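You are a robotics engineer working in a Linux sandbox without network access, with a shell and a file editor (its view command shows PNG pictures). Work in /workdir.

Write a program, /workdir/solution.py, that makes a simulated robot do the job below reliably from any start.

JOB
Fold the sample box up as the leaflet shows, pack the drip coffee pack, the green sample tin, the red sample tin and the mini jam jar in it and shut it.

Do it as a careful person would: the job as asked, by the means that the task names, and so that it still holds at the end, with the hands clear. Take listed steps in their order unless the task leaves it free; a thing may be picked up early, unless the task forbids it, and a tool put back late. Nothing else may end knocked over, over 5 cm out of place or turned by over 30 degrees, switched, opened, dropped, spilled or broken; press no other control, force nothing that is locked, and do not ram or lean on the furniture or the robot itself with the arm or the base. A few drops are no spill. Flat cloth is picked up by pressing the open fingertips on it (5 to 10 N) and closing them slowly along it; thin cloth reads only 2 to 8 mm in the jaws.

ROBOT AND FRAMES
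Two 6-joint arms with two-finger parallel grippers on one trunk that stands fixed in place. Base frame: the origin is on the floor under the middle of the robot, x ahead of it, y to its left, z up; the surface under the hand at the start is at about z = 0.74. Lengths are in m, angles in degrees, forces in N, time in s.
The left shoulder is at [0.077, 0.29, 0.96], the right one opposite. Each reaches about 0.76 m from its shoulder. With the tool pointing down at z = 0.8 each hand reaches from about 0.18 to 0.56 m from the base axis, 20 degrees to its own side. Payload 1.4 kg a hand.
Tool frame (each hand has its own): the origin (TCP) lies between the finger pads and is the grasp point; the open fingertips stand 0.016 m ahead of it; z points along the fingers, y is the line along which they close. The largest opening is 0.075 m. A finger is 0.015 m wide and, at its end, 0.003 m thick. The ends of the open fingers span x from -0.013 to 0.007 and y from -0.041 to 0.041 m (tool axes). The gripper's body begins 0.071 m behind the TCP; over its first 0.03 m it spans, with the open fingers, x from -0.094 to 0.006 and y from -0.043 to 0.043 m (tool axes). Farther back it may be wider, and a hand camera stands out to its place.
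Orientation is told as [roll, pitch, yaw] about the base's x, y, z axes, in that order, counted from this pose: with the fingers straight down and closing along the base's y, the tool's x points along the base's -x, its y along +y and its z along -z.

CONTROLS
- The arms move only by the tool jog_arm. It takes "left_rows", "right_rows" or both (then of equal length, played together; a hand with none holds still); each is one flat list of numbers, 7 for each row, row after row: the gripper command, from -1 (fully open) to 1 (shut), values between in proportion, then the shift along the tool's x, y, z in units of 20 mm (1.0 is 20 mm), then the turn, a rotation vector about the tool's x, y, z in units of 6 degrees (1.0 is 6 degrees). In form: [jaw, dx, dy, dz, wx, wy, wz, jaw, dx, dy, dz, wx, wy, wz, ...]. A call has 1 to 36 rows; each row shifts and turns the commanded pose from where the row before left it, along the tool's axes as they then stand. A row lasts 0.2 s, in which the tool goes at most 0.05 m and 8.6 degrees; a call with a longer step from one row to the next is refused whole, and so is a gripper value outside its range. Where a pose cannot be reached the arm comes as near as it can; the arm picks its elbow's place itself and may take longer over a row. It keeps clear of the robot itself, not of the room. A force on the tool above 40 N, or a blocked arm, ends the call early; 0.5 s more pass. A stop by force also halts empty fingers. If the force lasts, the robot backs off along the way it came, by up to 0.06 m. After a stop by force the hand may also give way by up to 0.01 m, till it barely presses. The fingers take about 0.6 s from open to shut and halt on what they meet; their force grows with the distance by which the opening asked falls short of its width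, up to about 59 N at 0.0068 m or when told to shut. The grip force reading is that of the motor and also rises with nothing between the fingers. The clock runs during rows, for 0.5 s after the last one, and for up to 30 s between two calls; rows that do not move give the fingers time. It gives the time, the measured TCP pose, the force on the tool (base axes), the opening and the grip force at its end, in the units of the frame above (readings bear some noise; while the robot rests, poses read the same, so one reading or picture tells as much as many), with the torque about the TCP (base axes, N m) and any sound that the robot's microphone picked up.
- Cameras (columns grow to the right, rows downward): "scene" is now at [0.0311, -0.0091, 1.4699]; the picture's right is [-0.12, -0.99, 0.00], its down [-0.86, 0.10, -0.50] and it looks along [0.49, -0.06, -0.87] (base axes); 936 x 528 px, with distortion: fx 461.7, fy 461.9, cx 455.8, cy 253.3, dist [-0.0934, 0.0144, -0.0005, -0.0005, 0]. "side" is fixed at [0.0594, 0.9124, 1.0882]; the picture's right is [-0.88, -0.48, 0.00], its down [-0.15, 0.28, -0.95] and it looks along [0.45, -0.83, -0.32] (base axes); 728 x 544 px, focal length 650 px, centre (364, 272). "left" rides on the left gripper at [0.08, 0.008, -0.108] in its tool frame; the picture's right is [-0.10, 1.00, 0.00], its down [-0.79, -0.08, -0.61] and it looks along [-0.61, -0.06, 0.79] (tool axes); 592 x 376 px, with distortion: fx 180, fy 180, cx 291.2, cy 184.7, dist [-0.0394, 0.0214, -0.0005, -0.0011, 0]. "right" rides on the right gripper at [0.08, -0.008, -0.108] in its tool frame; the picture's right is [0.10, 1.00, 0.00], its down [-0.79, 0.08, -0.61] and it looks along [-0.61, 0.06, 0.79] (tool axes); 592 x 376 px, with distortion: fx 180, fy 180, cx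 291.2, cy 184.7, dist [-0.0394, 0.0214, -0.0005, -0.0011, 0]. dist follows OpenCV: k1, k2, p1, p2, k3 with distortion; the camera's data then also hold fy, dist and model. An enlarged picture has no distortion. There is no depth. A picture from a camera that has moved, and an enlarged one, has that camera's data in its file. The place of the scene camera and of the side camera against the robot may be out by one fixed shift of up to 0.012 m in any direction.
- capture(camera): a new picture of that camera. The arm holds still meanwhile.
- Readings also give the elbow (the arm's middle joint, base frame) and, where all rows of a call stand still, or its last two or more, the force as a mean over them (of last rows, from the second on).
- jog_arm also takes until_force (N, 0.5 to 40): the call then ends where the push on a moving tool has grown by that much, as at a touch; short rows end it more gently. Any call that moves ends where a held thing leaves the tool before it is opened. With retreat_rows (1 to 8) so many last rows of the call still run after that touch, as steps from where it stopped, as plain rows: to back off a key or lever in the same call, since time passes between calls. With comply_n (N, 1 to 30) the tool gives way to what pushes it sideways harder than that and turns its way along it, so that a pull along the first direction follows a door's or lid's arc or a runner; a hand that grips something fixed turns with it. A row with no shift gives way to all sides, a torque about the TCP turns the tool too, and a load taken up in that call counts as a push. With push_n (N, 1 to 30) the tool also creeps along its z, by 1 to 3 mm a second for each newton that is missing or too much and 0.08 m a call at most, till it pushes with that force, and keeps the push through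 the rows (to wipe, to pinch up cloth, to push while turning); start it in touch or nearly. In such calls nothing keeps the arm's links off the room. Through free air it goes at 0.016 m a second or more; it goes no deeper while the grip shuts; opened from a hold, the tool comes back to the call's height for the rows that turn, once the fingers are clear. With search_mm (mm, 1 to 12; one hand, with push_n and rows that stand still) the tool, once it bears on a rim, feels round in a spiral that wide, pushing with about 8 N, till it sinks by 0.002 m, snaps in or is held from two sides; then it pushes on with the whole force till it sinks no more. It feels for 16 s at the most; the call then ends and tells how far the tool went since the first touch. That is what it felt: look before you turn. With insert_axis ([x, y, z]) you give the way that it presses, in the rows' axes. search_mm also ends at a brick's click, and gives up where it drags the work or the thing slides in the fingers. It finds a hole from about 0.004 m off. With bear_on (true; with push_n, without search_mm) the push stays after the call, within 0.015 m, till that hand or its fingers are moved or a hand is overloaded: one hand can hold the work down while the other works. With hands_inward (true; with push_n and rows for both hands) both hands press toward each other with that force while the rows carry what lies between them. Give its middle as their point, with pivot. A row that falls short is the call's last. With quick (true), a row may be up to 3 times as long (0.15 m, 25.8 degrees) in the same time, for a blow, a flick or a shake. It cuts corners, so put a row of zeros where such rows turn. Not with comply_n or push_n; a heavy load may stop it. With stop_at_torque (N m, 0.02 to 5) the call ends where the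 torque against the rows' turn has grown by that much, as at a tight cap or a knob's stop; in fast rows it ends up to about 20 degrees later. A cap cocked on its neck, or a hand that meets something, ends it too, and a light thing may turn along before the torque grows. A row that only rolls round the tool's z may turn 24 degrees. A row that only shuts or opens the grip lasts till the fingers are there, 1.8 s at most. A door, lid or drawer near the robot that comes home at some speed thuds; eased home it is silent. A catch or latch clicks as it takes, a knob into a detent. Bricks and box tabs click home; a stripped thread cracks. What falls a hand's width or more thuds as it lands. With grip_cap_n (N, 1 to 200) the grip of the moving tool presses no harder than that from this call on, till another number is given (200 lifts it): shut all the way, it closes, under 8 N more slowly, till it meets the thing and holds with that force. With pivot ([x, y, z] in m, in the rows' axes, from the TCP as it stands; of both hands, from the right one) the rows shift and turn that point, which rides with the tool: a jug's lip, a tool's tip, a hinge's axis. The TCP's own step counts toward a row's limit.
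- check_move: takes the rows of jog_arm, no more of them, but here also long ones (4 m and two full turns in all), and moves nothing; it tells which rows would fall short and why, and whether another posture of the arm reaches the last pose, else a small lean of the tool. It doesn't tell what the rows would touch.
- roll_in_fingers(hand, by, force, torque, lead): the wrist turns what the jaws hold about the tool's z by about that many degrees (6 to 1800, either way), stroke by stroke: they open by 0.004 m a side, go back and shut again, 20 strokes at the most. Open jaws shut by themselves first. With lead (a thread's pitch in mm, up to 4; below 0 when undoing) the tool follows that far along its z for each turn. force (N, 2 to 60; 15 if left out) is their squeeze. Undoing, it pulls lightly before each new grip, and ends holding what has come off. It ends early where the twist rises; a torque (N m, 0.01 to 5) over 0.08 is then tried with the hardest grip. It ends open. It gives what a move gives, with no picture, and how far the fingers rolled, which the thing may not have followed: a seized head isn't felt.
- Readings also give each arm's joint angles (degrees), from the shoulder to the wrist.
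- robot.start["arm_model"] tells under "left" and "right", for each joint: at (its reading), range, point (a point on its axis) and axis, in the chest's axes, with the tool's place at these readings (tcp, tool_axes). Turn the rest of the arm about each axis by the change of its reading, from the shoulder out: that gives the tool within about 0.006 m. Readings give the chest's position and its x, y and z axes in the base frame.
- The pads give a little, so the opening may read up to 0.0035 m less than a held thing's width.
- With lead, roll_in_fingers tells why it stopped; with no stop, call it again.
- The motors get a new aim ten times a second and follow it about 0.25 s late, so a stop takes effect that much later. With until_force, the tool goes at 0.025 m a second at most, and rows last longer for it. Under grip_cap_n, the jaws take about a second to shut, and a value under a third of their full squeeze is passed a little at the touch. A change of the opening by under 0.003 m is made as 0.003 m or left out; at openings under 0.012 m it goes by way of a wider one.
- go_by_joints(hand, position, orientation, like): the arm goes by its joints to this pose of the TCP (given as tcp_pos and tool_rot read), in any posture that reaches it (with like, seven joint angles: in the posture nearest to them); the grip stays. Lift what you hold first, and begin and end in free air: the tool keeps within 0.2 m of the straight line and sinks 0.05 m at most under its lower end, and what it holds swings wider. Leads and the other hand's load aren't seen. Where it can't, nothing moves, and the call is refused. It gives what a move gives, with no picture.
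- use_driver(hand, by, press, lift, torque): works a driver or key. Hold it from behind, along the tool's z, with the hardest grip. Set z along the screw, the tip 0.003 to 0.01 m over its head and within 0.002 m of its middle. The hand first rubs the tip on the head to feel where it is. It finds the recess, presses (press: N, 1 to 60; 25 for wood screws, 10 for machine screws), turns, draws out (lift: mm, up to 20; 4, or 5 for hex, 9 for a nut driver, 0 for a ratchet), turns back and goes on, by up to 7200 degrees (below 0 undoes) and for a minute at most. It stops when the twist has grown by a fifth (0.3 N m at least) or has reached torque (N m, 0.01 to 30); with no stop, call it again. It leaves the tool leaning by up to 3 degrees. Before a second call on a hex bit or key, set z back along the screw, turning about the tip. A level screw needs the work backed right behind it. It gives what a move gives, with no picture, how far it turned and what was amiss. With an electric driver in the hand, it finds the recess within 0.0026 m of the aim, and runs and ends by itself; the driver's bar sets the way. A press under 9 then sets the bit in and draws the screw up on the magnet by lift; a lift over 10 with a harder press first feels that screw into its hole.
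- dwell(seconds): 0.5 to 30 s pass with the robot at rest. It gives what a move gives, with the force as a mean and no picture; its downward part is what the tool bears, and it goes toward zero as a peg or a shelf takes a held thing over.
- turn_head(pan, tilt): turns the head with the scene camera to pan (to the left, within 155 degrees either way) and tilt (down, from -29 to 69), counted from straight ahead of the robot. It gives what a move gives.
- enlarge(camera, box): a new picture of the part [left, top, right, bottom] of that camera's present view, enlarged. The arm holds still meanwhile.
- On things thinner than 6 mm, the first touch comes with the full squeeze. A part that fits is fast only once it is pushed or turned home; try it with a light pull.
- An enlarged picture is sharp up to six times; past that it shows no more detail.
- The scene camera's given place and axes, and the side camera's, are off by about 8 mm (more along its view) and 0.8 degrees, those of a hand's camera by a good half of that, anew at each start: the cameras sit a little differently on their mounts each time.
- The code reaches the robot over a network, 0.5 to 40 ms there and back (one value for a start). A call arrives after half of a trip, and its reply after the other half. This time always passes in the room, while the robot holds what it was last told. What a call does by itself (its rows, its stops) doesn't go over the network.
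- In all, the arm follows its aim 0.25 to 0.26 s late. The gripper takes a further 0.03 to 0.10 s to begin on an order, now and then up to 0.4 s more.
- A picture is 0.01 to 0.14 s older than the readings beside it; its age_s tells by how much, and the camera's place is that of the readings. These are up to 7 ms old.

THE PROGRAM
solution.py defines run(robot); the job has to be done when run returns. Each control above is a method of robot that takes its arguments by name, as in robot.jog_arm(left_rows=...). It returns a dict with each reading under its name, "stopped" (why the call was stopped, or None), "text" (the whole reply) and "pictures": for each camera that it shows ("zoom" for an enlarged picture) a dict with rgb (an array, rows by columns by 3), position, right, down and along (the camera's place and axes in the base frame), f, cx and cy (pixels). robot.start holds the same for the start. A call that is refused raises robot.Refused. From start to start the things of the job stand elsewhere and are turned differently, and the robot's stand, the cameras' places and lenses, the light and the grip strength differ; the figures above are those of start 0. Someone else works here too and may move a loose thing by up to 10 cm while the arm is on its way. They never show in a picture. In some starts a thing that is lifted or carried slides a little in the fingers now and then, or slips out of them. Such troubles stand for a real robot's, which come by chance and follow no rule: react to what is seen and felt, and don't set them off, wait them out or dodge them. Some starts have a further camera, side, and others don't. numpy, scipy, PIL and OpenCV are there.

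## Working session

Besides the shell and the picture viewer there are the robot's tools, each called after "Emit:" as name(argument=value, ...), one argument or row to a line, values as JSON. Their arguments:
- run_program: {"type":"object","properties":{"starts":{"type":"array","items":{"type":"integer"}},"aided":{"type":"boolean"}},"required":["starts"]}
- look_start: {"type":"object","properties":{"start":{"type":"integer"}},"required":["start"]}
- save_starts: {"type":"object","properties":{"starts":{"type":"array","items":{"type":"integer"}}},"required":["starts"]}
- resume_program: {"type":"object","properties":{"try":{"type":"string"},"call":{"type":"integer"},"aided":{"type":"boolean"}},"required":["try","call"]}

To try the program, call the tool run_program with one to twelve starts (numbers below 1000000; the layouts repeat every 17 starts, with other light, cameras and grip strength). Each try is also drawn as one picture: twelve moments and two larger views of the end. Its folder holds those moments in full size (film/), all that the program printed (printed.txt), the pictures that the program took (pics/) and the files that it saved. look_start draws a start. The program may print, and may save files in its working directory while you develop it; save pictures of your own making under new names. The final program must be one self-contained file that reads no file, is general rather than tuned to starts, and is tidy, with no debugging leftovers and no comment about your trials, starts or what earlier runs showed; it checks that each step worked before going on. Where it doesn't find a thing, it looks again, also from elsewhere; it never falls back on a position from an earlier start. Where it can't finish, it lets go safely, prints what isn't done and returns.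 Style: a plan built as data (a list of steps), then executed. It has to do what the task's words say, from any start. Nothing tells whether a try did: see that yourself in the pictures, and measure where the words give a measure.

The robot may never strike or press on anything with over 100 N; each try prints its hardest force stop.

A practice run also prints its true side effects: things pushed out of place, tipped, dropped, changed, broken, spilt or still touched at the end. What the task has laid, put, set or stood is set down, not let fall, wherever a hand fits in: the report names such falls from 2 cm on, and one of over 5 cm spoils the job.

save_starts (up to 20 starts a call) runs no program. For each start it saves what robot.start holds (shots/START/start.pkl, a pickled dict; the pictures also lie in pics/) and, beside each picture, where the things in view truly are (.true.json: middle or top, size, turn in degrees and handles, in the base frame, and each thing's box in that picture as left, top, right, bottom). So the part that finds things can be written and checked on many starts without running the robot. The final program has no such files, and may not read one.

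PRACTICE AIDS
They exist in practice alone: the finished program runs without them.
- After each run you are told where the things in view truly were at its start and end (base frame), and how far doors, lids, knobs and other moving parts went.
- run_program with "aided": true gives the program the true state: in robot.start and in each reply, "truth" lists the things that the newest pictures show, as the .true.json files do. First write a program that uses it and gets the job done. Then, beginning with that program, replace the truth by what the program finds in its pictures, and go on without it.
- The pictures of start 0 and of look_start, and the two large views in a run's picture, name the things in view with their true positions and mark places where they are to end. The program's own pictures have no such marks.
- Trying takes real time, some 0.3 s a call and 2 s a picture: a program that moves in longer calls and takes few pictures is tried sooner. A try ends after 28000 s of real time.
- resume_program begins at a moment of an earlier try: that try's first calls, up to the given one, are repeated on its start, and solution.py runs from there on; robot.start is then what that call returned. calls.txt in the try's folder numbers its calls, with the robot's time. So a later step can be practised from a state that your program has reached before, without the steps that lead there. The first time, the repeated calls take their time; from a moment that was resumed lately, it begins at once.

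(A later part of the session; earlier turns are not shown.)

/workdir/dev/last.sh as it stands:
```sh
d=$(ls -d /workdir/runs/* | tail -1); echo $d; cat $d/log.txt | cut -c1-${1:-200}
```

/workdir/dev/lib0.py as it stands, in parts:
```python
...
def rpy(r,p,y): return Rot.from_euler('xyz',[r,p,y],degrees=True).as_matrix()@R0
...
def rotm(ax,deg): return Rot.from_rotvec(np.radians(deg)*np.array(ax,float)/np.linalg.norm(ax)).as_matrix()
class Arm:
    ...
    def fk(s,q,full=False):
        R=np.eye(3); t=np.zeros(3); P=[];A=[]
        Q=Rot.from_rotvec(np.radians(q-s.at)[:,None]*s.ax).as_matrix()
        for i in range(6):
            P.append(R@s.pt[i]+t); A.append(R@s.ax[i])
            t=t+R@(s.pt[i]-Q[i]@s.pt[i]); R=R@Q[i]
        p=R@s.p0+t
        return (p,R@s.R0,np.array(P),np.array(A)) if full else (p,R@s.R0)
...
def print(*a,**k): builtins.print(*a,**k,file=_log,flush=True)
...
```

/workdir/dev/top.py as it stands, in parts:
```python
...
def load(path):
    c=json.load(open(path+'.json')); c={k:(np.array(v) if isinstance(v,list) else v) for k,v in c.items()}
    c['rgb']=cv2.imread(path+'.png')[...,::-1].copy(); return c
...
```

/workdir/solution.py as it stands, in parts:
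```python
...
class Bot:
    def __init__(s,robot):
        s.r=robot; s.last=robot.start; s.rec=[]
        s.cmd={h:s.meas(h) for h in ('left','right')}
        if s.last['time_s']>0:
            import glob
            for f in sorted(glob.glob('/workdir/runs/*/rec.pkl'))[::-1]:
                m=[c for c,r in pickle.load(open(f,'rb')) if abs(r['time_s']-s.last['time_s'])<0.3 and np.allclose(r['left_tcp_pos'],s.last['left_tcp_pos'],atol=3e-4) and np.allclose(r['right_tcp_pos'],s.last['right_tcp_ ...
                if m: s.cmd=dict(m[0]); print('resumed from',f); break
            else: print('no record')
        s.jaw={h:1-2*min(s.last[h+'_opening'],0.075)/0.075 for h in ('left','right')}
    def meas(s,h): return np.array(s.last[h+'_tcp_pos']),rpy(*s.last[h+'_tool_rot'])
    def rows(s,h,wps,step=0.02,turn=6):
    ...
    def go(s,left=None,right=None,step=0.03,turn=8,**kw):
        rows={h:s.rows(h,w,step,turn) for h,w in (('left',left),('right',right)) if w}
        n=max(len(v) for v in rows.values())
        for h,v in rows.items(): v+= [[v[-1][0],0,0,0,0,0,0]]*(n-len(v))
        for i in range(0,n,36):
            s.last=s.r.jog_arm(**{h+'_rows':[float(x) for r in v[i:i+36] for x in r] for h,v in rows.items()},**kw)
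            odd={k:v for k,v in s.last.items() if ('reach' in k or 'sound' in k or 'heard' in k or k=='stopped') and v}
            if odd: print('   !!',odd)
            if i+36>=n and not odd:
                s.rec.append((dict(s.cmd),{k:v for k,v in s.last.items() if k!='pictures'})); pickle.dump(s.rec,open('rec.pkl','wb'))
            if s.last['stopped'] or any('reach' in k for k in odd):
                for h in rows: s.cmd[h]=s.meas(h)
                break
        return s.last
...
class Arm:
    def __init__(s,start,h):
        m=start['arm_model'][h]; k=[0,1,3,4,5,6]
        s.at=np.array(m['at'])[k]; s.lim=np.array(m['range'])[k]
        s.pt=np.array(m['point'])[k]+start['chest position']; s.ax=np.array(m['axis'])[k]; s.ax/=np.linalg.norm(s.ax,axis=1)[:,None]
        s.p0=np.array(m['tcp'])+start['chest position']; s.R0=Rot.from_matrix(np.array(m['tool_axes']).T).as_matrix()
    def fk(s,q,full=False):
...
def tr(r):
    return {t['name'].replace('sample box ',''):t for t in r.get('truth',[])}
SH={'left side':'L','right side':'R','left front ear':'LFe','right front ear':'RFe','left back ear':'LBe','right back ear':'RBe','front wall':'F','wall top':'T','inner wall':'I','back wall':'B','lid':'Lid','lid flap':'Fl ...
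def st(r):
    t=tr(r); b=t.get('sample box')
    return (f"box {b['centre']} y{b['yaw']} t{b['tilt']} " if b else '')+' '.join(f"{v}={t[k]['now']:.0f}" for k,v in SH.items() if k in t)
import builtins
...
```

```bash
cd /workdir; cat > dev/fitarm.py <<'E'
import pickle,numpy as np,sys
from scipy.optimize import least_squares
exec(open('dev/lib0.py').read().split('import builtins')[0]); np.set_printoptions(precision=2,suppress=True,linewidth=200)
run=sys.argv[1]
start,_=pickle.load(open(run+'/shots.pkl','rb')); D=pickle.load(open(run+'/pnp.pkl','rb'))
Z=np.array([0,0,1.]); cal={}
for h in ('left','right'):
    A=Arm(start,h); S=[]
    for hh,tag,cmd,last,c,d in D:
        if hh!=h: continue
        q=np.array(last[h+'_joint angles'])[[0,1,3,4,5,6]]; p,R,P,X=A.fk(q,True)
        pm=np.array(last[h+'_tcp_pos']);Rm=rpy(*last[h+'_tool_rot'])
        tip=p+R@[0,0,0.016]
        ext=np.cross(X,tip-P)@last[h+'_wrist_force']
        if 'free' in tag: ext=0*ext
        pts=[(1,(P[1]+P[2])/2,1.47),(2,(P[2]+P[3])/2,0.98),(3,P[4],0.47),(4,P[5],0.4),(5,p+R@[-0.03,0,-0.09],0.75)]
        g=np.array([sum(np.cross(X[j],pt-P[j])@(-9.81*m*Z) for k,pt,m in pts if k>=j) for j in range(6)])
        C=lambda c:np.c_[c['right'],c['down'],c['along']]
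        S.append(dict(tag=tag,q=q,ext=ext,g=g,p=p,R=R,pm=pm,Rm=Rm,cp=c['position'],cR=C(c),tp=d['position'],tR=C(d)))
    print('fk-reading',np.mean([s['p']-s['pm'] for s in S],0)*1000,np.std([s['p']-s['pm'] for s in S],0)*1000)
    def res(x,mode):
        out=[]
        for s in S:
            c=np.r_[[x[12]]*3,[x[13]]*3]; t=s['g']+s['ext']
            dq=x[:6]+c*t+(mode in(1,3))*x[14]*np.tanh(t/0.15)
            p1,R1=A.fk(s['q']+dq); Q=R1@s['R'].T
            cp=(mode>1)*x[15:18]/1000+s['pm']+(p1-s['p'])+Q@(s['cp']-s['pm']+s['Rm']@x[6:9]/1000); cR=Q@s['Rm']@rotm(x[9:12]+1e-9,np.linalg.norm(x[9:12]))@s['Rm'].T@s['cR']
            E=s['tR']@cR.T; tip=s['pm']+s['Rm']@[0,0,0.016]
            out.append(np.r_[(s['tp']+E@(tip-cp)-tip)*1000,np.degrees(Rot.from_matrix(E).as_rotvec())*4])
        return np.r_[np.ravel(out),x[:6]/3,x[6:9]/5,x[9:12]/0.5,x[12:15]/1,x[15:]/10]
    for mode in (0,2,3):
        r=least_squares(res,np.zeros(18),args=(mode,),loss='cauchy',f_scale=1); x=r.x; e=r.fun[:6*len(S)].reshape(-1,6)
        print(h,mode,'dq',x[:6],'cam',x[6:12],'c',x[12:15],'base',x[15:],'\n   med',np.median(np.abs(e),0),'p85',np.percentile(np.abs(e),85,axis=0))
        if mode==2: cal[h]=x
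pickle.dump(cal,open(run+'/cal.pkl','wb'))
E
python dev/fitarm.py runs/021_start12
```

```text
fk-reading [0.16 0.16 0.19] [0.28 0.27 0.25]
left 0 dq [-0.24  0.73 -1.93  1.9   0.92 -1.53] cam [ 4.38 -0.72 -3.38  0.24  0.67  0.06] c [0.03 0.62 0.  ] base [0. 0. 0.] 
   med [0.74 0.67 0.92 0.48 0.52 0.5 ] p85 [1.76 3.67 1.8  1.16 1.31 0.97]
left 2 dq [ 0.17 -1.32  0.93  1.2   0.87 -1.13] cam [ 2.34 -0.84 -2.53  0.14  0.67  0.05] c [ 0.03  0.6  -0.  ] base [10.21 -1.39 -1.13] 
   med [0.72 0.69 0.31 0.49 0.62 0.52] p85 [1.09 1.12 0.77 1.14 1.25 0.93]
left 3 dq [ 0.11 -1.36  1.06  1.01  0.87 -1.19] cam [ 2.19 -0.84 -2.63  0.13  0.7   0.05] c [0.02 0.46 0.09] base [10.35 -1.77 -0.73] 
   med [0.63 0.58 0.28 0.45 0.65 0.43] p85 [1.01 1.23 0.98 1.17 1.46 0.92]
fk-reading [0.2  0.06 0.17] [0.24 0.22 0.24]
right 0 dq [-1.05  1.42 -2.72  2.39  0.12 -3.69] cam [ 3.94 -0.36 -5.12  0.07  0.13 -0.04] c [0.04 0.44 0.  ] base [0. 0. 0.] 
   med [0.62 2.01 0.65 0.69 0.46 0.55] p85 [3.43 4.4  2.43 2.29 1.58 1.01]
right 2 dq [-0.17 -0.49  1.1   0.82  0.05 -2.83] cam [ 3.03 -0.77 -2.23  0.21  0.08 -0.03] c [0.03 0.38 0.  ] base [10.33  2.23  2.65] 
   med [0.58 0.75 0.79 0.7  0.5  0.36] p85 [2.9  2.3  1.7  1.8  1.4  0.89]
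right 3 dq [-0.18 -0.5   1.1   0.81  0.05 -2.84] cam [ 3.02 -0.78 -2.19  0.2   0.08 -0.03] c [0.03 0.37 0.01] base [10.3   2.27  2.69] 
   med [0.56 0.76 0.81 0.7  0.5  0.36] p85 [2.91 2.31 1.7  1.76 1.38 0.89]
```

```bash
cd /workdir; cat > dev/lib1.py <<'E'
import numpy as np, pickle, glob, builtins
from scipy.spatial.transform import Rotation as Rot
np.set_printoptions(precision=1,suppress=True,linewidth=200)
_log=open('log.txt','w')
def print(*a,**k): builtins.print(*a,**k,file=_log,flush=True)
X,Y,Z=np.eye(3); HANDS=('left','right'); TIP=0.016; OPEN=0.075
def rotm(ax,deg): return Rot.from_rotvec(np.radians(deg)*np.array(ax,float)/np.linalg.norm(ax)).as_matrix()
def rpy(r,p,y): return Rot.from_euler('xyz',[r,p,y],degrees=True).as_matrix()@np.diag([-1.,1,-1])
def torpy(R): return Rot.from_matrix(R@np.diag([-1.,1,-1])).as_euler('xyz',degrees=True)
def cs(d): return np.cos(np.radians(d)),np.sin(np.radians(d))
def tr(r): return {t['name'].replace('sample box ',''):t for t in r.get('truth',[])}
SH={'left side':'L','right side':'R','left front ear':'LFe','right front ear':'RFe','left back ear':'LBe','right back ear':'RBe','front wall':'F','wall top':'T','inner wall':'I','back wall':'B','lid':'Lid','lid flap':'Fl','left lid wing':'LW','right lid wing':'RW'}
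KQ=np.array([80,80,80,10,10,10.]); FLEX=np.array([.03,.03,.03,.55,.55,.55])
class Arm:
    def __init__(s,start,h):
        m=start['arm_model'][h]; k=[0,1,3,4,5,6]
        s.at=np.array(m['at'])[k]; s.lim=np.array(m['range'])[k]
        s.pt=np.array(m['point'])[k]+start['chest position']; s.ax=np.array(m['axis'])[k]; s.ax/=np.linalg.norm(s.ax,axis=1)[:,None]
        s.p0=np.array(m['tcp'])+start['chest position']; s.R0=Rot.from_matrix(np.array(m['tool_axes']).T).as_matrix()
        s.dq=np.zeros(6); s.shift=np.zeros(3)
    def fk(s,q):
        R=np.eye(3); t=np.zeros(3); P=[];A=[]
        Q=Rot.from_rotvec(np.radians(q-s.at)[:,None]*s.ax).as_matrix()
        for i in range(6):
            P.append(R@s.pt[i]+t); A.append(R@s.ax[i])
            t=t+R@(s.pt[i]-Q[i]@s.pt[i]); R=R@Q[i]
        return R@s.p0+t,R@s.R0,np.array(P),np.array(A)
    def ik(s,p,R,q=None,it=60):
        q=np.array(s.at if q is None else q,float)
        for _ in range(it):
            p1,R1,P,A=s.fk(q)
            e=np.r_[p-p1,0.2*Rot.from_matrix(R@R1.T).as_rotvec()]
            if np.linalg.norm(e)<5e-5: break
            J=np.r_[np.cross(A,p1-P).T,0.2*A.T]
            dq=np.degrees(np.linalg.solve(J.T@J+2e-5*np.eye(6),J.T@e))
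            q=np.clip(q+dq*min(1,25/np.abs(dq).max()),s.lim[:,0],s.lim[:,1])
        return q,np.linalg.norm(e)
    def weight(s,p,R,P,A):
        pts=np.array([(P[1]+P[2])/2,(P[2]+P[3])/2,P[4],P[5],p+R@[-0.03,0,-0.09]]); m=np.array([1.47,.98,.47,.4,.75])
        return np.array([-9.81*np.cross(A[j],pts[max(j-1,0):]-P[j])[:,2]@m[max(j-1,0):] for j in range(6)])
    def command(s,p,R,F,pt,q):
        q,e=s.ik(p-s.shift,R,q); p1,R1,P,A=s.fk(q)
        tau=np.cross(A,pt-s.shift-P)@F
        return q-s.dq-FLEX*(s.weight(p1,R1,P,A)-tau)+np.degrees(tau/KQ),q,e
    def true(s,q,F):
        p,R,P,A=s.fk(q)
        p,R,_,_=s.fk(q+s.dq+FLEX*(s.weight(p,R,P,A)-np.cross(A,p+R@[0,0,TIP]-P)@F))
        return p+s.shift,R
class W:
    """waypoint: finger f (-1, 0, 1 along tool y) has its tip at pos and exerts F"""
    def __init__(s,pos,R,w=OPEN,f=0,F=(0,0,0),n=1,jaw=None,fp=None):
        s.tip=np.array(pos,float); s.R=R; s.p=s.tip-R@[0,f*w/2,TIP]; s.F=np.array(F,float); s.n=n
        s.jaw=1-2*w/OPEN if jaw is None else jaw; s.fp=s.tip if fp is None else fp
class Rig:
    def __init__(s,robot,cal=None):
        s.r=robot; s.last=robot.start; s.rec=[]; s.truth={}
        s.cmd={h:s.read(h) for h in HANDS}; s.F={h:np.zeros(3) for h in HANDS}; s.trim={h:np.zeros(6) for h in HANDS}
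        s.jaw={h:1-2*min(s.last[h+'_opening'],OPEN)/OPEN for h in HANDS}; s.start=robot.start; s.way={}
        if s.last['time_s']>0:
            for f in sorted(glob.glob('/workdir/runs/*/rec.pkl'))[::-1]:
                rec=pickle.load(open(f,'rb'))
                m=[c for c,r in rec if abs(r['time_s']-s.last['time_s'])<0.3 and all(np.allclose(r[h+'_tcp_pos'],s.last[h+'_tcp_pos'],atol=3e-4) for h in HANDS)]
                if m: s.cmd,s.F,s.trim,s.jaw,s.truth,s.start=m[-1]; break
            else: print('no record')
        s.start={k:s.start[k] for k in ('arm_model','chest position')}
        s.arm={h:Arm(s.start,h) for h in HANDS}; s.note(s.last)
        if cal:
            for h,x in pickle.load(open(cal,'rb')).items(): s.arm[h].dq=x[:6]; s.arm[h].shift=x[15:18]/1000
    def note(s,r):
        s.last=r; s.truth={**s.truth,**tr(r)}
        s.rec.append(((dict(s.cmd),dict(s.F),dict(s.trim),dict(s.jaw),s.truth,s.start),{k:v for k,v in r.items() if k not in('pictures','truth','text','arm_model')})); pickle.dump(s.rec,open('rec.pkl','wb')); return r
    def read(s,h): return np.array(s.last[h+'_tcp_pos']),rpy(*s.last[h+'_tool_rot'])
    def q(s,h): return np.array(s.last[h+'_joint angles'])[[0,1,3,4,5,6]]
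    def w(s,h): return s.last[h+'_opening']
    def pose(s,h): return s.arm[h].true(s.q(h),s.F[h])
    def tip(s,h,f=0): p,R=s.pose(h); return p+R@[0,f*s.w(h)/2,TIP]
    def go(s,left=None,right=None,step=0.03,turn=7,rest=1,**kw):
        ways={h:w for h,w in (('left',left),('right',right)) if w}; rows={h:[] for h in ways}; q={h:s.q(h) for h in ways}
        for i in range(max(map(len,ways.values()))):
            seg={}
            for h,ws in ways.items():
                w=ws[min(i,len(ws)-1)]; qc,q[h],e=s.arm[h].command(w.p,w.R,w.F,w.fp,q[h])
                if e>0.002: print('   !! ik',h,i,round(e,4),q[h])
                p1,R1=s.arm[h].fk(qc+s.trim[h])[:2]; p,R=s.cmd[h]; rv=Rot.from_matrix(R.T@R1).as_rotvec()
                seg[h]=(p1-p,rv,R,w.jaw,max(w.n,int(np.ceil(max(np.linalg.norm(p1-p)/step,np.degrees(np.linalg.norm(rv))/turn)))))
                s.cmd[h]=(p1,R1); s.F[h]=w.F; s.jaw[h]=w.jaw; s.way[h]=w
            n=max(v[4] for v in seg.values())
            for h,(d,rv,R,jaw,_) in seg.items():
                for k in range(n):
                    rows[h].append([float(np.clip(jaw,-1,1)),*(R.T@d/n/0.02),*(np.degrees(rv/n)/6)]); R=R@Rot.from_rotvec(rv/n).as_matrix()
        for h in rows: rows[h]+=[[rows[h][-1][0],0,0,0,0,0,0]]*rest
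        return s.play(rows,**kw)
    def play(s,rows,**kw):
        for i in range(0,max(map(len,rows.values())),36):
            r=s.last=s.r.jog_arm(**{h+'_rows':[float(x) for r in v[i:i+36] for x in r] for h,v in rows.items()},**kw)
            odd={k:v for k,v in r.items() if ('reach' in k or 'sound' in k or 'heard' in k or k=='stopped') and v}
            if odd: print('   !!',str(odd)[:230])
            if r['stopped'] or any('reach' in k for k in odd):
                for h in rows: s.cmd[h]=s.read(h); s.F[h]=np.zeros(3)
                s.note(r); return False
        s.note(r); return True
    def grip(s,h,w,n=5,**kw):
        s.jaw[h]=1-2*w/OPEN; return s.play({h:[[s.jaw[h],0,0,0,0,0,0]]*n},**kw)
    def settle(s,h,tol=0.002):
        w=s.way[h]; A=s.arm[h]
        for _ in range(3):
            p,R=s.pose(h)
            if np.linalg.norm(p-w.p)<tol: break
            s.trim[h]=s.trim[h]+0.7*(A.command(w.p,w.R,w.F,w.fp,s.q(h))[0]-s.q(h)); w.n=1; s.go(**{h:[w]})
    def st(s,*names):
        t=s.truth; b=t['sample box']
        return f"box {b['centre'][0]:.3f} {b['centre'][1]:.3f} y{b['yaw']:.0f} t{b['tilt']} "+' '.join(f"{v}={t[k]['now']:.0f}" for k,v in SH.items() if k in t and (v in names or not names and abs(t[k]['now'])>1))
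    def box(s):
        t=s.truth['sample box']; return np.r_[t['centre'][:2],0.7415],rotm(Z,t['yaw'])
    def ang(s,k): return s.truth[{v:k for k,v in SH.items()}[k]]['now']
    def cap(s,cam): return s.note(s.r.capture(camera=cam))['pictures'][cam]
    def zoom(s,cam,pt,half):
        if not hasattr(s,'cams'): s.cams={}
        if cam not in s.cams: s.cams[cam]=s.cap(cam)
        c=s.cams[cam]; d=np.array(pt)-c['position']; z=d@c['along']
        u=c['cx']+c['f']*(d@c['right'])/z; v=c['cy']+c['f']*(d@c['down'])/z
        H,W_=c['rgb'].shape[:2]; hw=c['f']*half/z; hh=hw*H/W_
        u=np.clip(u,hw,W_-hw); v=np.clip(v,hh,H-hh)
        return s.note(s.r.enlarge(camera=cam,box=[int(u-hw),int(v-hh),int(u+hw),int(v+hh)]))
E
cat > dev/ops1.py <<'E'
PAN={'R':((0.0865,0),(1,0),0.0505),'L':((-0.0865,0),(-1,0),0.0505),'RW':((0.0815,0.218),(1,0),0.0427),'LW':((-0.0815,0.218),(-1,0),0.0427),'Fl':((0,0.2778),(0,1),0.0417),'I':((0,-0.1325),(0,-1),0.051)}
class Hinge:
    def __init__(s,b,name,along=0.):
        c,Rb=b.box(); o,u,s.L=PAN[name]; s.u=Rb@np.r_[u,0]; s.v=np.cross(s.u,Z); s.o=c+Rb@(np.r_[o,0]+along*np.abs([u[1],u[0],0])); s.name=name
    def at(s,u,z): return s.o+u*s.u+z*Z
    def vec(s,u,z): return u*s.u+z*Z
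    def rot(s,f,phi,lean=0): return rotm(s.v,phi)@np.c_[np.cross(f*s.u,-Z),f*s.u,-Z]@rotm(Y,lean)
    def of(s,p): return 1000*np.array([s.u,Z])@(p-s.o)
def pinch(b,h,name,f,along=0,d=0.018,phis=(4,10,16),cap=12,N=25,lean=0):
    H=Hinge(b,name,along); top=0.0015
    def rep(tag): print(tag,H.of(b.tip(h,-f)),H.of(b.tip(h,f)),np.array(b.last[h+'_wrist_force']),round(b.w(h)*1000,1),b.last[h+'_grasp_force'],b.st(name))
    R=H.rot(f,-2.3,lean); mid=H.at(-d+0.0375,0)
    b.trim[h]*=0
    b.go(**{h:[W(H.at(-d,0.012),R,OPEN,-f)]}); b.settle(h); rep('above')
    b.go(**{h:[W(H.at(-d,top),R,OPEN,-f,-4*Z,fp=mid,n=2)]}); b.trim[h]*=0
    b.go(**{h:[W(H.at(-d,top),R,OPEN,-f,-N*Z,fp=mid)]},step=0.015); rep('press')
    b.grip(h,0,6,grip_cap_n=cap); rep('shut')
    P=b.tip(h,-f); w=b.w(h); ok=True
    for phi in phis:
        b.go(**{h:[W(P,H.rot(f,phi,lean),w,-f,-N*Z,jaw=1)]},step=0.01,turn=3); rep(phi)
        if b.w(h)<w-0.008: ok=False; break
        w=b.w(h)
    b.go(**{h:[W(P,H.rot(f,phi,lean),OPEN,-f,-N*Z,n=5)]})
    b.go(**{h:[W(P,H.rot(f,2,lean),OPEN,-f,-10*Z),W(P,H.rot(f,2,lean),OPEN,-f),W(P+0.01*Z,H.rot(f,2,lean),OPEN,-f)]},step=0.015); rep('off')
    return ok
def hold(b,h,pos,R,N=22,w=0.04):
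    c,Rb=b.box(); P=c+Rb@np.r_[pos,0.0015]; b.trim[h]*=0
    b.go(**{h:[W(P+0.08*Z,R,w),W(P+0.01*Z,R,w)]}); b.go(**{h:[W(P,R,w,0,-4*Z,n=2)]}); P=b.tip(h)
    b.go(**{h:[W(P,R,w,0,-N*Z)]},step=0.015); print('hold',(P-c)*1000,b.last[h+'_wrist_force'])
    return lambda F: W(P,R,w,0,-N*Z-0.6*np.r_[F[:2],0])
def sweep(b,h,name,f,holder,along=0,end=175,M=0.28,lean=0,phi=-8):
    H=Hinge(b,name,along); L=H.L; o='left' if h=='right' else 'right'; th=b.ang(name); R=H.rot(f,phi,lean)
    def rep(tag): print(tag,H.of(b.tip(h,f)),np.array(b.last[h+'_wrist_force']),b.st(name))
    def go(path,tag):
        ws=[W(H.at(u,z),R,OPEN,f,H.vec(fu,fz)) for u,z,fu,fz in path]
        b.go(**{h:ws,o:[holder(w.F) for w in ws]},step=0.02); rep(f'{tag} {H.of(ws[-1].tip)}')
    c,s=cs(th); z0=max(-0.0015,L*s-0.016); hh=L*s-z0; du=hh*np.tan(np.radians(phi))
    b.trim[h]*=0
    b.go(**{h:[W(H.at(L*c+0.012,L*s+0.012),R,OPEN,f),W(H.at(L*c+0.010,z0+0.003),R,OPEN,f)]}); b.settle(h); rep('near')
    go([(L*c+0.005,z0,0,-1),(L*c+du,z0,-2,-1.5),(L*c+du,z0,-8,-1.5)],'edge'); b.trim[h]*=0
    def edge(t):
        c,s=cs(t); T=M/L*min(1,(t-th)/18); P=np.interp(t,[20,70],[9,2]); return L*c+du,L*s-hh,-T*s-P*c,T*c-P*s
    def face(t,r=0.64*L):
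        c,s=cs(t); T=M/r; return r*c+0.0015*s,r*s-0.0015*c,-T*s,T*c
    go([edge(t) for t in np.linspace(th,th+20,5)[1:]],'e')
    go([edge(t) for t in np.linspace(th+20,70,5)[1:]],'e')
    go([face(90),face(100)],'f')
    go([face(t) for t in (110,120,130)],'f')
    go([face(t) for t in np.linspace(130,end,5)[1:]],'f')
    return H,R,face,go
E
cat dev/lib1.py dev/ops1.py - > solution.py <<'E'
def run(robot):
    b=Rig(robot,'/workdir/runs/021_start12/cal.pkl'); c,Rb=b.box()
    b.go(right=[W([0.3,-0.3,0.92],rpy(0,0,0))])
    H=Hinge(b,'R',0.03); b.go(left=[W(H.at(0.02,0.1),H.rot(1,0))]); b.cap('left')
    for k in range(4):
        pinch(b,'left','R',1,0.03)
        if b.ang('R')>5: break
    holder=hold(b,'right',(-0.02,-0.07),Rb@rotm(X,35)@rpy(0,0,90))
    H,R,face,go=sweep(b,'left','R',1,holder,0.03,lean=-15)
    u,z,fu,fz=face(178); go([(u,z,0,-16)],'flat'); b.zoom('side',H.o,0.13)
    go([face(t)[:2]+(0,0) for t in (170,150,130,110,90,80)],'back')
    b.go(left=[W(b.tip('left',1)+0.07*Z,R,OPEN,1)]); print(b.st()); b.zoom('side',H.o,0.13)
    b.note(robot.dwell(seconds=10)); print(b.st())
E
python - <<'E'
import sys; sys.path.insert(0,'/workdir'); import os; os.chdir('/tmp')
exec(open('/workdir/dev/lib1.py').read())
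R=np.c_[np.cross(X,-Z),X,-Z]@rotm(Y,-15); builtins.print(np.round(R*100))
E
```

```text
[[  0. 100.   0.]
 [ 97.   0. -26.]
 [-26.   0. -97.]]
```

Emit:
run_program(
  starts=[12],
  aided=true,
)

```text
start 12: the program crashed; ended at 5 s after 3 calls; force stops 0; side effects: none; picture: runs/022_start12/film.png
truly, at the start (base frame, m): sample box middle [0.353, 0.104, 0.741], turned 1.0 degrees; drip coffee pack middle [0.291, -0.306, 0.754], turned -16.0 degrees; sample box inside top [0.353, 0.105, 0.743], turned 1.0 degrees; sample tin middle [0.35, -0.15, 0.754], turned 6.0 degrees; sample tin middle [0.428, -0.322, 0.754], turned -27.0 degrees; mini jam jar middle [0.236, -0.138, 0.757], turned -81.0 degrees; sample box left front ear middle [0.244, -0.004, 0.741], turned to -0.0 degrees (shut 90.0, open 0.0); sample box left side middle [0.242, 0.101, 0.741], turned to 0.0 degrees (shut 90.0, open 0.0); sample box front wall middle [0.356, -0.001, 0.741], turned to -0.0 degrees (shut 90.0, open 0.0); sample box wall top middle [0.356, -0.029, 0.741], turned to -0.0 degrees (shut 90.0, open 0.0); sample box inner wall middle [0.357, -0.057, 0.741], turned to -0.0 degrees (shut 90.0, open 0.0); sample box left back ear middle [0.24, 0.205, 0.741], turned to 0.0 degrees (shut 90.0, open 0.0); sample box back wall middle [0.351, 0.208, 0.741], turned to -0.0 degrees (shut 90.0, open 0.0); sample box right front ear middle [0.467, 0.001, 0.741], turned to -0.0 degrees (shut 90.0, open 0.0); sample box right side middle [0.465, 0.106, 0.741], turned to 0.0 degrees (shut 90.0, open 0.0); sample box right back ear middle [0.463, 0.21, 0.741], turned to 0.0 degrees (shut 90.0, open 0.0)
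truly, at the end (base frame, m): sample box middle [0.353, 0.104, 0.741], turned 1.0 degrees; drip coffee pack middle [0.291, -0.306, 0.754], turned -16.0 degrees; sample box inside top [0.353, 0.105, 0.743], turned 1.0 degrees; sample tin middle [0.35, -0.15, 0.754], turned 6.0 degrees; sample tin middle [0.428, -0.322, 0.754], turned -27.0 degrees; mini jam jar middle [0.236, -0.138, 0.757], turned -81.0 degrees; sample box right side middle [0.465, 0.106, 0.741], turned to 0.0 degrees (shut 90.0, open 0.0); sample box right back ear middle [0.463, 0.21, 0.741], turned to 0.0 degrees (shut 90.0, open 0.0); sample box back wall middle [0.351, 0.208, 0.741], turned to -0.0 degrees (shut 90.0, open 0.0); sample box right front ear middle [0.467, 0.001, 0.741], turned to -0.0 degrees (shut 90.0, open 0.0); sample box front wall middle [0.356, -0.001, 0.741], turned to -0.0 degrees (shut 90.0, open 0.0); sample box right lid wing middle [0.45, 0.312, 0.741], turned to 0.0 degrees (shut 90.0, open 0.0); sample box wall top middle [0.356, -0.029, 0.741], turned to -0.0 degrees (shut 90.0, open 0.0); sample box lid middle [0.349, 0.307, 0.741], turned to 0.0 degrees (shut 90.0, open 0.0); sample box inner wall middle [0.357, -0.057, 0.741], turned to -0.0 degrees (shut 90.0, open 0.0); sample box left side middle [0.242, 0.101, 0.741], turned to 0.0 degrees (shut 90.0, open 0.0)
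truly, parts that move: sample box left front ear turns from 90 (shut) to 0 (open) degrees: -0 at the start, -0 to -0 on the way, -0 at the end; sample box left side turns from 90 (shut) to 0 (open) degrees: 0 at the start, 0 to 0 on the way, 0 at the end; sample box front wall turns from 90 (shut) to 0 (open) degrees: -0 at the start, -0 to -0 on the way, -0 at the end; sample box wall top turns from 90 (shut) to 0 (open) degrees: -0 at the start, -0 to -0 on the way, -0 at the end; sample box inner wall turns from 90 (shut) to 0 (open) degrees: -0 at the start, -0 to -0 on the way, -0 at the end; sample box left back ear turns from 90 (shut) to 0 (open) degrees: 0 at the start, 0 to 0 on the way, 0 at the end; sample box back wall turns from 90 (shut) to 0 (open) degrees: -0 at the start, -0 to -0 on the way, -0 at the end; sample box right front ear turns from 90 (shut) to 0 (open) degrees: -0 at the start, -0 to -0 on the way, -0 at the end
Traceback (most recent call last):
  File "solution.py", line 180, in run
    pinch(b,'left','R',1,0.03)
    ~~~~~^^^^^^^^^^^^^^^^^^^^^
  File "solution.py", line 138, in pinch
    b.go(**{h:[W(H.at(-d,0.012),R,OPEN,-f)]}); b.settle(h); rep('above')
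    ~~~~^^^^^^^^^^^^^^^^^^^^^^^^^^^^^^^^^^^^^
  File "solution.py", line 78, in go
    ways={h:w for h,w in (('left',left),('right',right)) if w}; rows={h:[] for h in ways}; q={h:s.q(h) for h in ways}
                                                                                                ~~~^^^
  File "solution.py", line 73, in q
    def q(s,h): return np.array(s.last[h+'_joint angles'])[[0,1,3,4,5,6]]
                                ~~~~~~^^^^^^^^^^^^^^^^^^^
KeyError: 'left_joint angles'
```

```bash
cd /workdir; sh dev/last.sh
```

```text
/workdir/runs/022_start12
```

```bash
cd /workdir; python - <<'E'
s=open('dev/lib1.py').read()
s=s.replace("s.last=r; s.truth={**s.truth,**tr(r)}","s.last={**s.last,**r}; s.truth={**s.truth,**tr(r)}").replace("{k:v for k,v in r.items() if k not in('pictures','truth','text','arm_model')})); pickle","{k:v for k,v in s.last.items() if k not in('pictures','truth','text','arm_model')})); pickle")
open('dev/lib1.py','w').write(s)
E
cat > dev/mock.py <<'E'
"""dry run: python dev/mock.py START  (kinematics only; a floor at the table)"""
import sys,pickle,json,runpy,os,numpy as np
from scipy.spatial.transform import Rotation as Rot
os.chdir('/tmp'); G=runpy.run_path('/workdir/dev/lib1.py'); n=sys.argv[1]
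class Robot:
    class Refused(Exception): pass
    def __init__(s):
        s.start=pickle.load(open(f'/workdir/shots/{n}/start.pkl','rb')); T={}
        for c in ('scene','left','right','side'):
            for t in json.load(open(f'/workdir/shots/{n}/pics/000_{c}.true.json'))['things']: T[t['name'],tuple(t.get('centre',()))]=t
        s.start['truth']=list(T.values()); s.r={k:v for k,v in s.start.items()}; s.A={h:G['Arm'](s.start,h) for h in G['HANDS']}
        s.c={h:(np.array(s.r[h+'_tcp_pos']),G['rpy'](*s.r[h+'_tool_rot'])) for h in G['HANDS']}
    def jog_arm(s,**k):
        s.r=dict(s.r,stopped=None)
        for h in G['HANDS']:
            if h+'_rows' not in k: continue
            rows=np.reshape(k[h+'_rows'],(-1,7)); p,R=s.c[h]; assert len(rows)<=36
            for r in rows:
                assert np.linalg.norm(r[1:4])<=2.5 and np.linalg.norm(r[4:])*6<=8.6 and abs(r[0])<=1,r
                p=p+R@r[1:4]*0.02; R=R@Rot.from_rotvec(np.radians(6*r[4:])).as_matrix()
            s.c[h]=(p,R); q,e=s.A[h].ik(p,R,np.array(s.r[h+'_joint angles'])[[0,1,3,4,5,6]])
            if e>0.002: print('cmd out of reach',h,p,q.round(),e)
            p=np.r_[p[:2],max(p[2],0.757)]; q,e=s.A[h].ik(p,R,q)
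            s.r.update({h+'_tcp_pos':list(p),h+'_tool_rot':list(G['torpy'](R)),h+'_joint angles':list(np.insert(q,2,0)),h+'_opening':max(0.06,(1-rows[-1][0])*0.0375)})
        s.r['time_s']+=len(rows)*0.2+0.5; return s.r
    def capture(s,camera): return {'pictures':{camera:s.start['pictures'][camera]},'truth':s.start['truth']}
    def enlarge(s,camera,box): return {'pictures':{'zoom':s.start['pictures'][camera]}}
    def dwell(s,seconds): return s.r
    def turn_head(s,pan,tilt): return s.r
r=Robot(); runpy.run_path('/workdir/solution.py')['run'](r); print('ok',r.r['time_s'])
os.system("grep '!!' /tmp/log.txt | head -12")
E
python - <<'E'
t=open('/workdir/solution.py').read(); open('/tmp/body.py','w').write(t[t.index('def run(robot)'):])
E
cat dev/lib1.py dev/ops1.py /tmp/body.py > solution.py; python dev/mock.py 12
```

```text
ok 80.70000000000005
```

Emit:
run_program(
  starts=[12],
  aided=true,
)

```text
start 12: the program ran to its end; ended at 79 s after 41 calls; force stops 0; side effects: sb box is still touched; sb box front is still touched; picture: runs/023_start12/film.png
truly, at the start (base frame, m): sample box middle [0.353, 0.104, 0.741], turned 1.0 degrees; drip coffee pack middle [0.291, -0.306, 0.754], turned -16.0 degrees; sample box inside top [0.353, 0.105, 0.743], turned 1.0 degrees; sample tin middle [0.35, -0.15, 0.754], turned 6.0 degrees; sample tin middle [0.428, -0.322, 0.754], turned -27.0 degrees; mini jam jar middle [0.236, -0.138, 0.757], turned -81.0 degrees; sample box left front ear middle [0.244, -0.004, 0.741], turned to -0.0 degrees (shut 90.0, open 0.0); sample box left side middle [0.242, 0.101, 0.741], turned to 0.0 degrees (shut 90.0, open 0.0); sample box front wall middle [0.356, -0.001, 0.741], turned to -0.0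 degrees (shut 90.0, open 0.0); sample box wall top middle [0.356, -0.029, 0.741], turned to -0.0 degrees (shut 90.0, open 0.0); sample box inner wall middle [0.357, -0.057, 0.741], turned to -0.0 degrees (shut 90.0, open 0.0); sample box left back ear middle [0.24, 0.205, 0.741], turned to 0.0 degrees (shut 90.0, open 0.0); sample box back wall middle [0.351, 0.208, 0.741], turned to -0.0 degrees (shut 90.0, open 0.0); sample box right front ear middle [0.467, 0.001, 0.741], turned to -0.0 degrees (shut 90.0, open 0.0); sample box right side middle [0.465, 0.106, 0.741], turned to 0.0 degrees (shut 90.0, open 0.0); sample box right back ear middle [0.463, 0.21, 0.741], turned to 0.0 degrees (shut 90.0, open 0.0)
truly, at the end (base frame, m): sample box middle [0.275, 0.06, 0.742], turned 33.0 degrees; drip coffee pack middle [0.291, -0.306, 0.754], turned -16.0 degrees; sample box inside top [0.274, 0.062, 0.743], turned 33.0 degrees; sample tin middle [0.35, -0.15, 0.754], turned 6.0 degrees; sample tin middle [0.428, -0.322, 0.754], turned -27.0 degrees; mini jam jar middle [0.236, -0.141, 0.757], turned -83.0 degrees; sample box front wall middle [0.332, -0.027, 0.741], turned to 0.0 degrees (shut 90.0, open 0.0); sample box right front ear middle [0.425, 0.033, 0.746], turned to 1.2 degrees (shut 90.0, open 0.0); sample box wall top middle [0.347, -0.051, 0.741], turned to 0.0 degrees (shut 90.0, open 0.0); sample box inner wall middle [0.363, -0.074, 0.742], turned to 0.0 degrees (shut 90.0, open 0.0); sample box right side middle [0.368, 0.121, 0.745], turned to 8.6 degrees (shut 90.0, open 0.0); sample box right back ear middle [0.311, 0.208, 0.745], turned to 0.0 degrees (shut 90.0, open 0.0); sample box left front ear middle [0.239, -0.089, 0.742], turned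 to 1.1 degrees (shut 90.0, open 0.0); sample box left side middle [0.181, -0.001, 0.742], turned to 0.0 degrees (shut 90.0, open 0.0); sample box back wall middle [0.218, 0.147, 0.742], turned to -0.0 degrees (shut 90.0, open 0.0); sample box right lid wing middle [0.246, 0.288, 0.742], turned to 0.0 degrees (shut 90.0, open 0.0)
truly, parts that move: sample box left front ear turns from 90 (shut) to 0 (open) degrees: -0 at the start, -0 to 4.2 on the way, 1.1 at the end; sample box left side turns from 90 (shut) to 0 (open) degrees: 0 at the start, 0 to 0 on the way, 0 at the end; sample box front wall turns from 90 (shut) to 0 (open) degrees: -0 at the start, -0 to 4.4 on the way, 0 at the end; sample box wall top turns from 90 (shut) to 0 (open) degrees: -0 at the start, -0 to -0 on the way, 0 at the end; sample box inner wall turns from 90 (shut) to 0 (open) degrees: -0 at the start, -0 to -0 on the way, 0 at the end; sample box left back ear turns from 90 (shut) to 0 (open) degrees: 0 at the start, 0 to 0 on the way, 0 at the end; sample box back wall turns from 90 (shut) to 0 (open) degrees: -0 at the start, -1.4 to -0 on the way, -0 at the end; sample box right front ear turns from 90 (shut) to 0 (open) degrees: -0 at the start, -0 to 2.8 on the way, 1.2 at the end
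```

```bash
cd /workdir; sh dev/last.sh
```

```text
/workdir/runs/023_start12
above [-17.   12.8] [57.9 10. ] [ 0.7 -0.4  0.8] 75.0 0.0 box 0.353 0.104 y1 t0 R=0
press [-20.2   3.3] [54.3 -0.2] [-4.3  0.8 25.1] 74.6 0.0 box 0.353 0.104 y1 t0 R=0
shut [-15.   3.] [53.5  0.3] [ 0.   0.7 24.6] 68.6 13.1 box 0.355 0.104 y1 t0 R=-0
4 [-14.4   3.5] [53.9  7.6] [ 1.1  0.4 25.1] 68.4 11.6 box 0.355 0.104 y1 t0 R=7
10 [-15.3   3.4] [51.6 14.4] [ 2.5  0.5 24.1] 67.8 8.2 box 0.355 0.104 y1 t0 R=16
16 [-11.3   3.8] [33. 15.] [ 0.5  0.2 22.3] 45.6 0.1 box 0.355 0.103 y1 t0 R=5
off [-16.3  10.9] [58.3 13.3] [-0.7 -0.7 -1.4] 74.6 0.1 box 0.355 0.103 y1 t0 R=5
above [-16.7  11.7] [57.9  9. ] [-1.3 -0.1  0.7] 74.6 0.0 box 0.355 0.103 y1 t0 R=5
press [-19.2   3.1] [54.9 -0.2] [-3.   0.1 24.9] 74.2 0.0 box 0.355 0.103 y1 t0 R=5
shut [-15.1   3. ] [53.2  0.3] [ 0.9 -0.9 24.4] 68.4 8.9 box 0.357 0.103 y1 t0 R=5
4 [-13.5   3.3] [52.7  7.6] [ 1.4 -0.8 25. ] 66.4 14.7 box 0.357 0.103 y1 t0 R=13
10 [-14.8   2.9] [50.3 13.8] [ 3.6 -1.6 24.4] 66.0 10.7 box 0.357 0.103 y1 t0 R=21
16 [-12.    3.2] [46.4 19.9] [ 1.1 -0.4 23.9] 60.8 12.0 box 0.354 0.103 y1 t0 R=24
off [-17.2  12.2] [57.6 14.5] [-0.7 -0.2  0.3] 74.8 0.0 box 0.354 0.103 y1 t0 R=8
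hold [-19.4 -72.6   6.7] [0.6, 1.7, 20.7]
near [59.8  3.6] [-2.   0.4  0.3] box 0.354 0.103 y1 t0 R=8
edge [48.7 -1.5] [50.2  3.2] [8.4 0.6 3.1] box 0.353 0.103 y2 t0 R=8
e [43.2 15.2] [-1.9  6. ] [ 5.5  1.9 -0.2] box 0.312 0.086 y18 t0 R=12
e [16.  38.7] [-6.7 26.5] [ 5.8  1.5 -2.6] box 0.312 0.086 y18 t4 R=26
f [-4.1 32.1] [-51.1  19.5] [ 4.8  1.9 -0.9] box 0.281 0.067 y29 t0 R=26
f [-19.6  25.7] [-61.2  11. ] [5.2 1.8 0.4] box 0.276 0.061 y33 t0 R=16
f [-32.1   4.3] [-62.2   2.1] [ 1.   0.7 12.2] box 0.275 0.060 y33 t0 R=7
flat [-32.2   2.6] [-64.3   1.2] [-1.3  2.8 18. ] box 0.275 0.060 y33 t0 R=7
back [ 7.1 31.6] [ 5.5 32.8] [-5.9  0.5  0.1] box 0.275 0.060 y33 t0 R=9
box 0.275 0.060 y33 t0 R=9 LFe=1 RFe=1
box 0.275 0.060 y33 t0 R=9 LFe=1 RFe=1
```

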